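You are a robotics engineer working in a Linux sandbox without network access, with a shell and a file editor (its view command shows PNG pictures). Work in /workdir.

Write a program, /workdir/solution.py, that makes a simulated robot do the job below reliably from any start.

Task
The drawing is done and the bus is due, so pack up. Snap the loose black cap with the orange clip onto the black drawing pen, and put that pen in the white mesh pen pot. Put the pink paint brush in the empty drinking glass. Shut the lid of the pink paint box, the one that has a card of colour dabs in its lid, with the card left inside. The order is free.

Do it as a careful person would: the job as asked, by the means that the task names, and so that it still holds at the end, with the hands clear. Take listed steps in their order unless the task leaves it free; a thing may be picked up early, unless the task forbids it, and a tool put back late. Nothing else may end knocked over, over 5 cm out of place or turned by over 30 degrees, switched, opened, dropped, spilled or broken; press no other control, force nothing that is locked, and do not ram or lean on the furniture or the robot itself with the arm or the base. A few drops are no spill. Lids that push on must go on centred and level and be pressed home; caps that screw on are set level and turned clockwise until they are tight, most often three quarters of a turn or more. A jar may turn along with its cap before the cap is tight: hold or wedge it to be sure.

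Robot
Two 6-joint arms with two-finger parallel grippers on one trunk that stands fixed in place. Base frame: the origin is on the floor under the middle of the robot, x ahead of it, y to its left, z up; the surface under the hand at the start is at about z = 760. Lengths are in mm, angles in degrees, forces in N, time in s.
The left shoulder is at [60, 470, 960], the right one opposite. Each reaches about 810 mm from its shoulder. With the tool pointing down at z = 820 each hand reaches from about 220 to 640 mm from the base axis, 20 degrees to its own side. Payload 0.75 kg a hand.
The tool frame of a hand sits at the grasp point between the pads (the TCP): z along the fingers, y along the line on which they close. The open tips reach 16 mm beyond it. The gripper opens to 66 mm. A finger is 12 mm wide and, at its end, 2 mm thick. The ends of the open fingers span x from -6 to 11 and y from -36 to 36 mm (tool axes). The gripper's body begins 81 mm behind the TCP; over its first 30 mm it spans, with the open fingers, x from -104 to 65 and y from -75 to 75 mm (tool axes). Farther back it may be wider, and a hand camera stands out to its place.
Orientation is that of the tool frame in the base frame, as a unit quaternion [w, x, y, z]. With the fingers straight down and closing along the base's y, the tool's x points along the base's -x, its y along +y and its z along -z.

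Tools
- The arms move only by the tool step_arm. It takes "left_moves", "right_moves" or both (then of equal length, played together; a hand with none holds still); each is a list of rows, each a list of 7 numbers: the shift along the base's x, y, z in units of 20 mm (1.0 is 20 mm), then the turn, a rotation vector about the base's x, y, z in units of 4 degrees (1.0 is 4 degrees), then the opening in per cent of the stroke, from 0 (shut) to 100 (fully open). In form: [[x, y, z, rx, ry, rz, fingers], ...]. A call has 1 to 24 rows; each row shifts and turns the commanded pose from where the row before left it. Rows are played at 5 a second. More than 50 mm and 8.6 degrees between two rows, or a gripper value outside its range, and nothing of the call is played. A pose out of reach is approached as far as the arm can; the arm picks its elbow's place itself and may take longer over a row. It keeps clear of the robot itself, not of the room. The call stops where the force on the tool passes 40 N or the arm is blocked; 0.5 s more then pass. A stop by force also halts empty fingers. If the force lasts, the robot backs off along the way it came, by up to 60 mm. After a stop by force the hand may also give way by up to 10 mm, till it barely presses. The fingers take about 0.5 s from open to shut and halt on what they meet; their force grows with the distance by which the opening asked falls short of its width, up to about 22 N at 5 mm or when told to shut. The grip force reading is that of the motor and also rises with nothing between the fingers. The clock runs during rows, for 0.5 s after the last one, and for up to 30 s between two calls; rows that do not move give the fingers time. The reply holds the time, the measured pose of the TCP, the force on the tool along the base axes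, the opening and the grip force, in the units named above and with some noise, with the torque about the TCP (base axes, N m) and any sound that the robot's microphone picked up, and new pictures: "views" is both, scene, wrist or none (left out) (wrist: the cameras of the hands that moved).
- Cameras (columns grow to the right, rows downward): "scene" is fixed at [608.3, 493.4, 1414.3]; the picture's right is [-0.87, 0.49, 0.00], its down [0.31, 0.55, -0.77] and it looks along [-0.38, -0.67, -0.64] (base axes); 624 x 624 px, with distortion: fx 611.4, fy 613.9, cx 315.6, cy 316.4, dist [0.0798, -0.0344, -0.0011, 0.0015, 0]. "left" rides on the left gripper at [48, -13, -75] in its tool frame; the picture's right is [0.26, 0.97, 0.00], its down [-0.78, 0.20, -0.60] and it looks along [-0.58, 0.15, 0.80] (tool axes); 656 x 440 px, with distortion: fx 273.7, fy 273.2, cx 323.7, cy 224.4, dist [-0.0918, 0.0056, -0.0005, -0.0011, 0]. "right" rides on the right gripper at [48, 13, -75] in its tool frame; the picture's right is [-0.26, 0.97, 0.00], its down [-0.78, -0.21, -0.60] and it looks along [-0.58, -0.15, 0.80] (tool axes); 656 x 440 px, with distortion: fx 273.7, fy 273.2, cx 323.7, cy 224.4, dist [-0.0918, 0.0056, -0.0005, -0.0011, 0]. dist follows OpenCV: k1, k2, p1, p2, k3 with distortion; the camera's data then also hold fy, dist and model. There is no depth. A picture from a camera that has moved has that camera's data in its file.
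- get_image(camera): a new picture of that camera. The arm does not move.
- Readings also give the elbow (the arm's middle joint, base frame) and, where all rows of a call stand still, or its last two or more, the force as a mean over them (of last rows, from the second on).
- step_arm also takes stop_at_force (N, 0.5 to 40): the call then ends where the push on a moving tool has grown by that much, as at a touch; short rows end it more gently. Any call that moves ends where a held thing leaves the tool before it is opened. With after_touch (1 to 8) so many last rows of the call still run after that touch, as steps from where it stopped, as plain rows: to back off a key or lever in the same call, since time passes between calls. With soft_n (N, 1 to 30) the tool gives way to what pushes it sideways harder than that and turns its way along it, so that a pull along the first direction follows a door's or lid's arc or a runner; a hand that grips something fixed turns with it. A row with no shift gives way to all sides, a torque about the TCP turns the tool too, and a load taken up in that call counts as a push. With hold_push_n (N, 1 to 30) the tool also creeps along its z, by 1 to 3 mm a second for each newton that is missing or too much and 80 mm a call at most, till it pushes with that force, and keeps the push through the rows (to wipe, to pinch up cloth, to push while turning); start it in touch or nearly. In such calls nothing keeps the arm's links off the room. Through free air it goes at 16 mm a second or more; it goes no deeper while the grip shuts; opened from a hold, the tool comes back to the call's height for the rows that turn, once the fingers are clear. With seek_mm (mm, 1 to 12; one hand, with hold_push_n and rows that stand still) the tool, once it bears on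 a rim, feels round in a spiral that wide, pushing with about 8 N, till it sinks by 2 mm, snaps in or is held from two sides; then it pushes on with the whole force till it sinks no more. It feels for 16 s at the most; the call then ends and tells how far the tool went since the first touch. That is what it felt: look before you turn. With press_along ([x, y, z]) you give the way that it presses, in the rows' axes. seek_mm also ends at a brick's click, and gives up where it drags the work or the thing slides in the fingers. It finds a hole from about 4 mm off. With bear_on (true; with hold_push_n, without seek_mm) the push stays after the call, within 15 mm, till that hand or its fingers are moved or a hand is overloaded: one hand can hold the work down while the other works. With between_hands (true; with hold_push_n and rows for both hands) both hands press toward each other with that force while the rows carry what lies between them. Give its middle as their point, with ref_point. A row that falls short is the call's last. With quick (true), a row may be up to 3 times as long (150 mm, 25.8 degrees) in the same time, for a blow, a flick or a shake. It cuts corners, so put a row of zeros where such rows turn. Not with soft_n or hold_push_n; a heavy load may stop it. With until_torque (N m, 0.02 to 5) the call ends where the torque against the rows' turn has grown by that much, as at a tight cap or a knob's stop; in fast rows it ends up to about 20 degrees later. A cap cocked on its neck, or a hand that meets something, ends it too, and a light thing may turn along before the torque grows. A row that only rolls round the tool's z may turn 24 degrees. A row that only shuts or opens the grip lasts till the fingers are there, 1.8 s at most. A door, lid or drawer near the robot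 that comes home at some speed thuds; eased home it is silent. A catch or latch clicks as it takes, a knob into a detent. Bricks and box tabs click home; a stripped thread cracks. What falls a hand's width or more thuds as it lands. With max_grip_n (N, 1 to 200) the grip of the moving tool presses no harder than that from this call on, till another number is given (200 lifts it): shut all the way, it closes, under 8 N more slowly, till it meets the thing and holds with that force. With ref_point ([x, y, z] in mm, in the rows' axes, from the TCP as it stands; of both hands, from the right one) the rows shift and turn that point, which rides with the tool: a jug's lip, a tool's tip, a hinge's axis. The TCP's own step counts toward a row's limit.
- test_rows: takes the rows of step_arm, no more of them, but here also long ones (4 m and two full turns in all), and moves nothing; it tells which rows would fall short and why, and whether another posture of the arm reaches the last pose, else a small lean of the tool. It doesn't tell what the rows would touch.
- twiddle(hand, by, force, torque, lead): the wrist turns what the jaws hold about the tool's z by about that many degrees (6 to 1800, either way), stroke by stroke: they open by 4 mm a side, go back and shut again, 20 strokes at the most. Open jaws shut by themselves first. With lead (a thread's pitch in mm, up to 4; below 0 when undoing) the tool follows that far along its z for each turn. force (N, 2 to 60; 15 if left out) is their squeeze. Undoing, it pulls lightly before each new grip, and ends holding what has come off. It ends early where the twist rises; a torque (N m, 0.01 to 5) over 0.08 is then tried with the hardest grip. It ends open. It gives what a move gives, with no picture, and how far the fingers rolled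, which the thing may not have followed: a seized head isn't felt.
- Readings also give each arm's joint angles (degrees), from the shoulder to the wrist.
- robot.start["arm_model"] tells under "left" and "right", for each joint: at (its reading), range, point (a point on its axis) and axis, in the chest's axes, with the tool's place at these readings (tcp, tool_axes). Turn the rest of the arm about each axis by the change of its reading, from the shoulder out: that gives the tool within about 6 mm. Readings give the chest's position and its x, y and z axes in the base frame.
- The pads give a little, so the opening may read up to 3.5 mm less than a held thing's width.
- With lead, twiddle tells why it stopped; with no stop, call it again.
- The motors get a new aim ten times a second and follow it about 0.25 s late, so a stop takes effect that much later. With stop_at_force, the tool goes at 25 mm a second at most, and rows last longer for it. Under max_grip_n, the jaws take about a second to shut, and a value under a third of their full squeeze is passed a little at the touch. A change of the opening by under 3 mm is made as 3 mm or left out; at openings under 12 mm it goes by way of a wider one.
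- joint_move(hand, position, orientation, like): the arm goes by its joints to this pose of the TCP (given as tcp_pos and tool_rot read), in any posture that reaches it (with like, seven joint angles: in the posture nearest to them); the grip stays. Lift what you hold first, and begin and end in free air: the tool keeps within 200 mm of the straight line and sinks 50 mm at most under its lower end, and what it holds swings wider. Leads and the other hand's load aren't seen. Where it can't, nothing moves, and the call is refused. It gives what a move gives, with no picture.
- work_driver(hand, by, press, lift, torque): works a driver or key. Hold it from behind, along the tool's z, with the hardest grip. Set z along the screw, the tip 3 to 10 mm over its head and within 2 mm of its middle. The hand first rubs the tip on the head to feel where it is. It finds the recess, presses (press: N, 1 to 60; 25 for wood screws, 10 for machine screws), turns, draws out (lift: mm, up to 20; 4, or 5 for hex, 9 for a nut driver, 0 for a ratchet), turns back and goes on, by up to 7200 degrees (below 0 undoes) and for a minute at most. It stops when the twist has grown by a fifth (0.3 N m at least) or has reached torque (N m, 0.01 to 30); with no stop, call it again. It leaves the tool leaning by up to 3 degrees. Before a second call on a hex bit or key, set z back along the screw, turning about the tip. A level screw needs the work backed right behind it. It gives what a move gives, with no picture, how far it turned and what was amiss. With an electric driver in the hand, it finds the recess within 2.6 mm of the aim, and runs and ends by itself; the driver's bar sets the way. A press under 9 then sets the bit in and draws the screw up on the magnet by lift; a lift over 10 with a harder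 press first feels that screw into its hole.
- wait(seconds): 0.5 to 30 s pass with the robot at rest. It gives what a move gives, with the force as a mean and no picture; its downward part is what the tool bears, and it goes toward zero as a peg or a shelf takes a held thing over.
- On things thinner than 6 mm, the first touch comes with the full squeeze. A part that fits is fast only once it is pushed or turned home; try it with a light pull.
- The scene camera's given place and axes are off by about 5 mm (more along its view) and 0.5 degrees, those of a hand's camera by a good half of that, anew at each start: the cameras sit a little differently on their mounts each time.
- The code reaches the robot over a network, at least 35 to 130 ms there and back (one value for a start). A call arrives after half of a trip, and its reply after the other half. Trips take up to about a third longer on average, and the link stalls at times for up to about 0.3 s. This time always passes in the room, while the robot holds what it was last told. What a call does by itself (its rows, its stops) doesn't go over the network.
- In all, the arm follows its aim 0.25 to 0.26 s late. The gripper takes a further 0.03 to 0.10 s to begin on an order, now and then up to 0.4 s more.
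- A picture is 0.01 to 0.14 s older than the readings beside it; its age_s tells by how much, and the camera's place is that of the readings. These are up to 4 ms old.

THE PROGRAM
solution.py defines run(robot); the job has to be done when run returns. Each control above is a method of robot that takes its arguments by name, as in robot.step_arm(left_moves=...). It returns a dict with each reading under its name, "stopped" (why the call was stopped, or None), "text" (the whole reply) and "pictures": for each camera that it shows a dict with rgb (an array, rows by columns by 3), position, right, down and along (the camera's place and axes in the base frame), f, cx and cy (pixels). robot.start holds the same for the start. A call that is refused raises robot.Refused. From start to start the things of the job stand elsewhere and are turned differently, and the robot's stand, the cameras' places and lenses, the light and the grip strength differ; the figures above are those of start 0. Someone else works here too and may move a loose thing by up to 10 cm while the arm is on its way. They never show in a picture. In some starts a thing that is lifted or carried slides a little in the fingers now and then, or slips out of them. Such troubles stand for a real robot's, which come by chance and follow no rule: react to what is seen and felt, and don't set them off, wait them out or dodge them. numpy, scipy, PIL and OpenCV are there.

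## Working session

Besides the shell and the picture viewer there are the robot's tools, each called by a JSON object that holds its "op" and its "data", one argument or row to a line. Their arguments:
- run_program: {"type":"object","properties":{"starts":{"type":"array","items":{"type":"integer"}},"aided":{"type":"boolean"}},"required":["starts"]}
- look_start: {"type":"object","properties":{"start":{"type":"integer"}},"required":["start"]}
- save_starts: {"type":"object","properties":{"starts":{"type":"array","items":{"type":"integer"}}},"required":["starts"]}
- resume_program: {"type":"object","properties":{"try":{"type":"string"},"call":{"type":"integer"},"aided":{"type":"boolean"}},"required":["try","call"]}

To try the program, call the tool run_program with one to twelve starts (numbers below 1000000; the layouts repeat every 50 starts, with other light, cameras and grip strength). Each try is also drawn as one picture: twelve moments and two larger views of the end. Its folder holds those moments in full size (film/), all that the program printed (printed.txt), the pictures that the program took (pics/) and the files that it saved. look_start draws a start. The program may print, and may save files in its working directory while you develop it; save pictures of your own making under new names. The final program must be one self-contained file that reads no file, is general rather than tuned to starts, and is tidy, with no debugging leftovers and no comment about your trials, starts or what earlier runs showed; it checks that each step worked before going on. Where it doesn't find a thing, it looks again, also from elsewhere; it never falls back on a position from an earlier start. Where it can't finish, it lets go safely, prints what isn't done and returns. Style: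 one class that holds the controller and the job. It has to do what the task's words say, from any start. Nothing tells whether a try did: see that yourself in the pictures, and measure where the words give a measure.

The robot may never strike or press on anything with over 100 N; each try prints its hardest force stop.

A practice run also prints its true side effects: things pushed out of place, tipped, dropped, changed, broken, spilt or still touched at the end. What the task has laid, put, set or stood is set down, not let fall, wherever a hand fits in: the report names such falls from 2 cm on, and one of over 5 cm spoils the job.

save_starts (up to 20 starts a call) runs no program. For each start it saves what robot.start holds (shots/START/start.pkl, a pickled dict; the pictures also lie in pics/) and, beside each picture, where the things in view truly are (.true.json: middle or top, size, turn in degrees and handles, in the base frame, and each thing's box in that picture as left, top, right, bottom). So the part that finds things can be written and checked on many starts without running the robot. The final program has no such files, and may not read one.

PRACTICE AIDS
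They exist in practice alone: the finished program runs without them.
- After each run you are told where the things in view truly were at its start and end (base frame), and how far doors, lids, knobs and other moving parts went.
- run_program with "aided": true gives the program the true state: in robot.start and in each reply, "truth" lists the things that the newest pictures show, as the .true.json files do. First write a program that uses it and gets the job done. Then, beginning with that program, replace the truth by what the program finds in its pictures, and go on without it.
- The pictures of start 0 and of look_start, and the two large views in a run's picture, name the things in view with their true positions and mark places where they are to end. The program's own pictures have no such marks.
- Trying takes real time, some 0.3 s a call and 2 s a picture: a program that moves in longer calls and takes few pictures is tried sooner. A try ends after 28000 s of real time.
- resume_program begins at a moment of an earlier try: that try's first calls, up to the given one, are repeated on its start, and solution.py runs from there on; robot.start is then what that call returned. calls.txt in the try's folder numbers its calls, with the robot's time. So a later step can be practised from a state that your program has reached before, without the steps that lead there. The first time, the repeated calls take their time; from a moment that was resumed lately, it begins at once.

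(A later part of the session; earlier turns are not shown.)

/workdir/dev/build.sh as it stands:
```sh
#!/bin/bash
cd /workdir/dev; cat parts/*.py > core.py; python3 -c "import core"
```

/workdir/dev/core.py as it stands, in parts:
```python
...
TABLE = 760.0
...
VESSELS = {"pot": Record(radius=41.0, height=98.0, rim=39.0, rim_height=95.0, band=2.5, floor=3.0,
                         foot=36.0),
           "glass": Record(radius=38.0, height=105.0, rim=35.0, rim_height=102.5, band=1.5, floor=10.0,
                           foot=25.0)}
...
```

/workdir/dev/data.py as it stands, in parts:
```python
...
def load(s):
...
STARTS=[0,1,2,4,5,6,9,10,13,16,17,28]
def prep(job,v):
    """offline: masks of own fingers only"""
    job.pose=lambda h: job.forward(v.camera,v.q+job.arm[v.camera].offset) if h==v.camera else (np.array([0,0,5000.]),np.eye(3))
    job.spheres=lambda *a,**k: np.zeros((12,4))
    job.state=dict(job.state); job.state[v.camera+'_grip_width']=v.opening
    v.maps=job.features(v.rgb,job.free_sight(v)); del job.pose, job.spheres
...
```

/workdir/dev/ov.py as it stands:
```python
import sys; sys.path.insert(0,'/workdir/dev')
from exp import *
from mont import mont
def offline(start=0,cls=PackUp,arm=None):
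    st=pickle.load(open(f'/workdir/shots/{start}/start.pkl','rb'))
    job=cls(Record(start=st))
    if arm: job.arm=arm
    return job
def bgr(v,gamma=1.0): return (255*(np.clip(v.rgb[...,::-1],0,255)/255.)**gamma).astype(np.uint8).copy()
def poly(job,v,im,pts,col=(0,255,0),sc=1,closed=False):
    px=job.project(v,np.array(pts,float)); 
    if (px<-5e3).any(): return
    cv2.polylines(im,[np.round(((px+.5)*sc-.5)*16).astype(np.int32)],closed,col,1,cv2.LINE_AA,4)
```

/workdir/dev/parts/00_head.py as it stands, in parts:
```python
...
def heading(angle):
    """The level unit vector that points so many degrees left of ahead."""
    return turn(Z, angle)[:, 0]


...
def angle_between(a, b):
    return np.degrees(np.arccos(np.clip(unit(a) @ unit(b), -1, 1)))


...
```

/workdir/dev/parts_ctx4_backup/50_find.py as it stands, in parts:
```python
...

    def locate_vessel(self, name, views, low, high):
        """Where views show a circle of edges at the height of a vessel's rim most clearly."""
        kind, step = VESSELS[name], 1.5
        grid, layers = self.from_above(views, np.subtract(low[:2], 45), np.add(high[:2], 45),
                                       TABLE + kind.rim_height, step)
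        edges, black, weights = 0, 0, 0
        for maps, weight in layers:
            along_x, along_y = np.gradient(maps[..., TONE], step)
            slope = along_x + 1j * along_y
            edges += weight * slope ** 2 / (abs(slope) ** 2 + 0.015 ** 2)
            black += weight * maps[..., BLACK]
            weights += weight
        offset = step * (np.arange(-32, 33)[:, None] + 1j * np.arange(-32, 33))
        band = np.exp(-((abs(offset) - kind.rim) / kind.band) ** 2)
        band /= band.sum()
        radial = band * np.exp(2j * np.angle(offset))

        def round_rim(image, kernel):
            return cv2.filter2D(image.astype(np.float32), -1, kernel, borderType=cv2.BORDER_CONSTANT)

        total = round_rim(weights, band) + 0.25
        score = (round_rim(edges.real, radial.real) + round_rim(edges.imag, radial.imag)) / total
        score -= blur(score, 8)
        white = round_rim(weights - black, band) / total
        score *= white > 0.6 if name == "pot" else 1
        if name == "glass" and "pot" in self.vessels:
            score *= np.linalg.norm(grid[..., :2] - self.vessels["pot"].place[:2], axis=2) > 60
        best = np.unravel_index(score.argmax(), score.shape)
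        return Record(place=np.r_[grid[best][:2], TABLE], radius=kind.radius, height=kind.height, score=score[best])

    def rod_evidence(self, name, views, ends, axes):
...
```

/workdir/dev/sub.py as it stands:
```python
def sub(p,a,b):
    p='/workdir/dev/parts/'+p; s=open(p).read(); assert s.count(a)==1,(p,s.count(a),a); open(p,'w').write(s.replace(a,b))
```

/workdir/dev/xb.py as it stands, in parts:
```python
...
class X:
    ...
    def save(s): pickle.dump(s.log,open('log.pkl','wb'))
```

```bash
cd /workdir/dev && export OMP_NUM_THREADS=1 && cat > /tmp/e1.py <<'EOF'
import sys; sys.path.insert(0,'/workdir/dev')
from sub import sub
sub('50_find.py','''        """Where views show a circle of edges at the height of a vessel's rim most clearly."""''',
'''        """Where, between two corners, views show a circle of edges at the height of a vessel's rim most clearly."""''')
sub('50_find.py','''        best = np.unravel_index(score.argmax(), score.shape)
        return Record(place=np.r_[grid[best][:2], TABLE], radius=kind.radius, height=kind.height, score=score[best])
''','''        grid, score, total = (image[30:-30, 30:-30] for image in (grid, score, total))
        best = np.unravel_index(score.argmax(), score.shape)
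        return Record(place=np.r_[grid[best][:2], TABLE], radius=kind.radius, height=kind.height, filled=False,
                      score=score[best], seen=total[best] - 0.25)

    def vessel_moved(self, name, views):
        """Whether views show that a vessel is no longer where it was."""
        if not views or self.false_alarms[name] > 1:
            return False
        place = self.vessels[name].place
        here, around = (self.locate_vessel(name, views, place - reach, place + reach, True) for reach in (9, 120))
        return here.seen > 0.7 and here.score < 0.12 or around.score > here.score + 0.17
''')
sub('50_find.py','''    def locate_vessel(self, name, views, low, high):''','''    def locate_vessel(self, name, views, low, high, trusted=False):''')
sub('50_find.py','''        for maps, weight in layers:
            along_x''','''        for maps, weight in layers:
            weight = weight > 0 if trusted else weight
            along_x''')
EOF
python3 /tmp/e1.py && ./build.sh && cat > t12.py <<'EOF'
from data import *
from multiprocessing import Pool
def one(s):
    R=[]; rng=np.random.default_rng(s)
    D=load(s); job=D.job; job.vessels={}; job.rods={}
    for a in job.arm.values(): a.load=None
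    for v in D.cal: v.opening=66
    for v in D.views+D.cal: prep(job,v)
    P={n:D.w(D.T(k)['centre']) for n,k in (('pot','pen pot'),('glass','drinking'))}
    for n in P:
        job.vessels={m:Record(place=np.r_[P[m][:2],TABLE]) for m in P if m!=n}
        kind=VESSELS[n]; top=np.r_[P[n][:2],TABLE+kind.rim_height]
        for v in D.views+D.cal:
            d=np.linalg.norm(top-v.place); el=90-angle_between(v.place-top,Z)
            if d>480 or el<20: continue
            for moved in (0,1,1):
                p=top+moved*rng.uniform(25,100)*heading(rng.uniform(0,360))
                h,a=(job.locate_vessel(n,[v],p-r,p+r,True) for r in (9,120))
                R.append((n=='pot',moved,d,el,h.seen,h.score,a.score,a.seen))
    return R
if __name__=='__main__':
    R=np.array(sum(Pool(2).map(one,STARTS),[])); np.save('/tmp/vm.npy',R)
    for pot in (1,0):
      for lo,hi in ((0,250),(250,350),(350,480)):
        for moved in (0,1):
            r=R[(R[:,0]==pot)&(R[:,1]==moved)&(R[:,2]>=lo)&(R[:,2]<hi)&(R[:,4]>.7)]
            if len(r): print('pot' if pot else 'glass',lo,hi,'moved',moved,'n',len(r),'here',np.percentile(r[:,5],[0,5,50,95,100]).round(2),'around-here',np.percentile(r[:,6]-r[:,5],[0,5,50,95,100]).round(2))
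      r=R[(R[:,0]==pot)&(R[:,1]==0)&(R[:,4]<=.7)]; print(' unseen, not moved',len(r),np.percentile(r[:,6]-r[:,5],[0,5,50,95,99,100]).round(2))
EOF
time python3 t12.py
```

```text
pot 0 250 moved 0 n 13 here [0.32 0.33 0.41 0.47 0.49] around-here [-0.01 -0.01 -0.    0.    0.  ]
pot 0 250 moved 1 n 24 here [0.   0.   0.   0.07 0.09] around-here [0.   0.13 0.4  0.46 0.49]
pot 250 350 moved 0 n 22 here [0.29 0.3  0.36 0.44 0.44] around-here [-0.01 -0.01  0.    0.01  0.01]
pot 250 350 moved 1 n 37 here [0.   0.   0.   0.07 0.13] around-here [0.14 0.22 0.34 0.44 0.45]
pot 350 480 moved 0 n 24 here [0.16 0.19 0.26 0.4  0.4 ] around-here [-0.   -0.    0.    0.01  0.02]
pot 350 480 moved 1 n 42 here [0.   0.   0.01 0.1  0.14] around-here [0.   0.08 0.22 0.37 0.4 ]
 unseen, not moved 233 [-0.01  0.    0.    0.19  0.21  0.24]
glass 0 250 moved 0 n 21 here [0.24 0.25 0.34 0.41 0.45] around-here [-0.   -0.    0.    0.    0.01]
glass 0 250 moved 1 n 35 here [0.03 0.05 0.1  0.19 0.21] around-here [0.05 0.08 0.23 0.32 0.34]
glass 250 350 moved 0 n 4 here [0.3  0.3  0.32 0.44 0.46] around-here [-0. -0.  0.  0.  0.]
glass 250 350 moved 1 n 7 here [0.   0.01 0.08 0.12 0.12] around-here [0.15 0.16 0.24 0.36 0.39]
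glass 350 480 moved 0 n 7 here [0.17 0.18 0.23 0.3  0.31] around-here [-0.   -0.    0.01  0.09  0.1 ]
glass 350 480 moved 1 n 10 here [0.01 0.02 0.06 0.14 0.17] around-here [0.07 0.1  0.2  0.24 0.25]
 unseen, not moved 173 [-0.01  0.    0.03  0.26  0.31  0.35]
real	0m15.547s
user	0m28.991s
sys	0m1.427s
```

```bash
cd /workdir/dev && python3 -c "
import numpy as np
R=np.load('/tmp/vm.npy')
for pot in (1,0):
  r=R[(R[:,0]==pot)]
  for nm,al in (('seen rule',(r[:,4]>.7)&((r[:,5]<.14)|(r[:,6]>r[:,5]+.12))),('hit rule',(r[:,7]>.7)&(r[:,6]>np.maximum(.28,r[:,5]+.12)))):
    for mv in (0,1):
      m=r[:,1]==mv; print(pot,nm,'moved',mv,'alarms',al[m].sum(),'of',m.sum(),'of seen',(m&(r[:,4]>.7)).sum())
  m=(r[:,1]==0)&(r[:,4]<=.7)&(r[:,6]>.25); print(r[m][:,2:].round(2))
"

```

```text
1 seen rule moved 0 alarms 0 of 292 of seen 59
1 seen rule moved 1 alarms 103 of 584 of seen 103
1 hit rule moved 0 alarms 0 of 292 of seen 59
1 hit rule moved 1 alarms 87 of 584 of seen 103
[[3.9629e+02 3.6590e+01 5.3000e-01 3.6000e-01 3.6000e-01 5.3000e-01]
 [3.1331e+02 2.6620e+01 3.9000e-01 2.9000e-01 2.9000e-01 3.9000e-01]
 [4.0910e+02 2.4950e+01 5.6000e-01 2.9000e-01 2.9000e-01 5.6000e-01]
 [3.6935e+02 4.0350e+01 5.9000e-01 3.6000e-01 3.7000e-01 5.9000e-01]
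 [3.1081e+02 3.0600e+01 5.2000e-01 3.5000e-01 3.5000e-01 5.2000e-01]
 [2.7173e+02 3.4490e+01 6.3000e-01 3.6000e-01 3.6000e-01 6.3000e-01]
 [3.0861e+02 3.5300e+01 5.7000e-01 3.2000e-01 3.2000e-01 5.7000e-01]
 [3.2028e+02 3.0150e+01 4.8000e-01 2.5000e-01 2.5000e-01 4.8000e-01]
 [3.0866e+02 3.3050e+01 4.2000e-01 3.3000e-01 3.3000e-01 4.2000e-01]
 [2.3243e+02 3.8790e+01 4.2000e-01 3.2000e-01 3.3000e-01 4.2000e-01]
 [2.2907e+02 5.4390e+01 5.2000e-01 4.3000e-01 4.3000e-01 5.2000e-01]
 [2.5682e+02 4.0170e+01 6.4000e-01 3.5000e-01 3.6000e-01 6.4000e-01]
 [2.9590e+02 3.2840e+01 6.8000e-01 4.0000e-01 4.0000e-01 6.8000e-01]
 [3.0447e+02 3.5520e+01 4.2000e-01 3.3000e-01 3.3000e-01 4.2000e-01]
 [1.9762e+02 4.5000e+01 4.9000e-01 3.3000e-01 3.4000e-01 4.9000e-01]
 [3.0008e+02 3.1370e+01 6.3000e-01 3.6000e-01 3.6000e-01 6.3000e-01]
 [2.0273e+02 5.0250e+01 6.7000e-01 4.4000e-01 4.5000e-01 6.7000e-01]
 [2.2040e+02 3.9360e+01 4.1000e-01 3.2000e-01 3.2000e-01 4.1000e-01]
 [3.2759e+02 3.1490e+01 5.3000e-01 3.4000e-01 3.4000e-01 5.3000e-01]
 [3.2478e+02 3.1420e+01 5.0000e-01 3.2000e-01 3.2000e-01 5.0000e-01]
 [3.1169e+02 3.4230e+01 5.2000e-01 3.9000e-01 3.9000e-01 5.2000e-01]
 [3.3506e+02 2.8530e+01 4.3000e-01 3.9000e-01 4.0000e-01 4.3000e-01]]
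0 seen rule moved 0 alarms 0 of 205 of seen 32
0 seen rule moved 1 alarms 46 of 410 of seen 52
0 hit rule moved 0 alarms 0 of 205 of seen 32
0 hit rule moved 1 alarms 46 of 410 of seen 52
[[ 2.9850e+02  2.6430e+01  0.0000e+00  0.0000e+00  2.7000e-01  5.0000e-01]
 [ 2.9683e+02  2.9910e+01  3.9000e-01  2.5000e-01  2.6000e-01  4.6000e-01]
 [ 2.6537e+02  3.3230e+01  0.0000e+00  0.0000e+00  2.8000e-01  2.4000e-01]
 [ 3.8611e+02  2.4480e+01  5.7000e-01  3.2000e-01  3.2000e-01  5.7000e-01]
 [ 2.9658e+02  3.0180e+01  0.0000e+00  0.0000e+00  2.8000e-01  4.3000e-01]
 [ 2.4087e+02  4.3510e+01  0.0000e+00 -0.0000e+00  3.5000e-01  3.2000e-01]
 [ 1.7622e+02  6.6760e+01  3.9000e-01  2.6000e-01  2.8000e-01  2.6000e-01]
 [ 2.7653e+02  3.8180e+01  0.0000e+00  0.0000e+00  2.5000e-01  3.3000e-01]
 [ 3.9790e+02  2.1060e+01  0.0000e+00  0.0000e+00  2.5000e-01  3.4000e-01]
 [ 2.8744e+02  3.1620e+01  0.0000e+00  0.0000e+00  2.8000e-01  5.7000e-01]
 [ 2.5390e+02  3.5200e+01  0.0000e+00  0.0000e+00  2.7000e-01  2.2000e-01]
 [ 3.2457e+02  3.0270e+01  0.0000e+00  0.0000e+00  3.1000e-01  2.7000e-01]
 [ 2.4819e+02  3.1760e+01  2.2000e-01  3.3000e-01  3.4000e-01  2.2000e-01]
 [ 4.1129e+02  2.2680e+01  0.0000e+00  0.0000e+00  3.1000e-01  3.2000e-01]
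 [ 1.6878e+02  4.4830e+01  0.0000e+00  0.0000e+00  2.6000e-01  7.0000e-01]
 [ 2.4520e+02  4.9770e+01  5.8000e-01  3.5000e-01  3.5000e-01  5.8000e-01]
 [ 2.6757e+02  3.1070e+01  5.1000e-01  4.0000e-01  4.0000e-01  5.1000e-01]
 [ 1.6913e+02  5.7220e+01  6.9000e-01  3.2000e-01  3.2000e-01  6.9000e-01]
 [ 1.5746e+02  4.8960e+01  5.9000e-01  3.0000e-01  3.0000e-01  5.9000e-01]
 [ 2.6996e+02  3.6930e+01  0.0000e+00  0.0000e+00  2.5000e-01  1.0000e+00]
 [ 2.0449e+02  6.2150e+01  5.8000e-01  3.1000e-01  3.1000e-01  5.8000e-01]
 [ 2.5351e+02  4.4830e+01  4.8000e-01  2.7000e-01  2.7000e-01  4.8000e-01]
 [ 2.2869e+02  4.1940e+01  0.0000e+00  0.0000e+00  2.7000e-01  3.1000e-01]
 [ 3.9896e+02  2.7560e+01  0.0000e+00  0.0000e+00  2.6000e-01  3.1000e-01]
 [ 2.1617e+02  4.7380e+01  3.4000e-01  2.8000e-01  2.8000e-01  3.4000e-01]
 [ 2.1365e+02  4.3980e+01  5.3000e-01  2.7000e-01  2.7000e-01  5.3000e-01]
 [ 4.6970e+02  2.5010e+01  0.0000e+00  0.0000e+00  2.6000e-01  2.3000e-01]
 [ 1.4044e+02  5.9390e+01  4.4000e-01  2.9000e-01  2.9000e-01  4.4000e-01]
 [ 1.9462e+02  5.9290e+01  5.1000e-01  2.7000e-01  2.7000e-01  5.1000e-01]
 [ 2.7411e+02  3.3770e+01  1.7000e-01  2.9000e-01  2.8000e-01  1.7000e-01]]
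```

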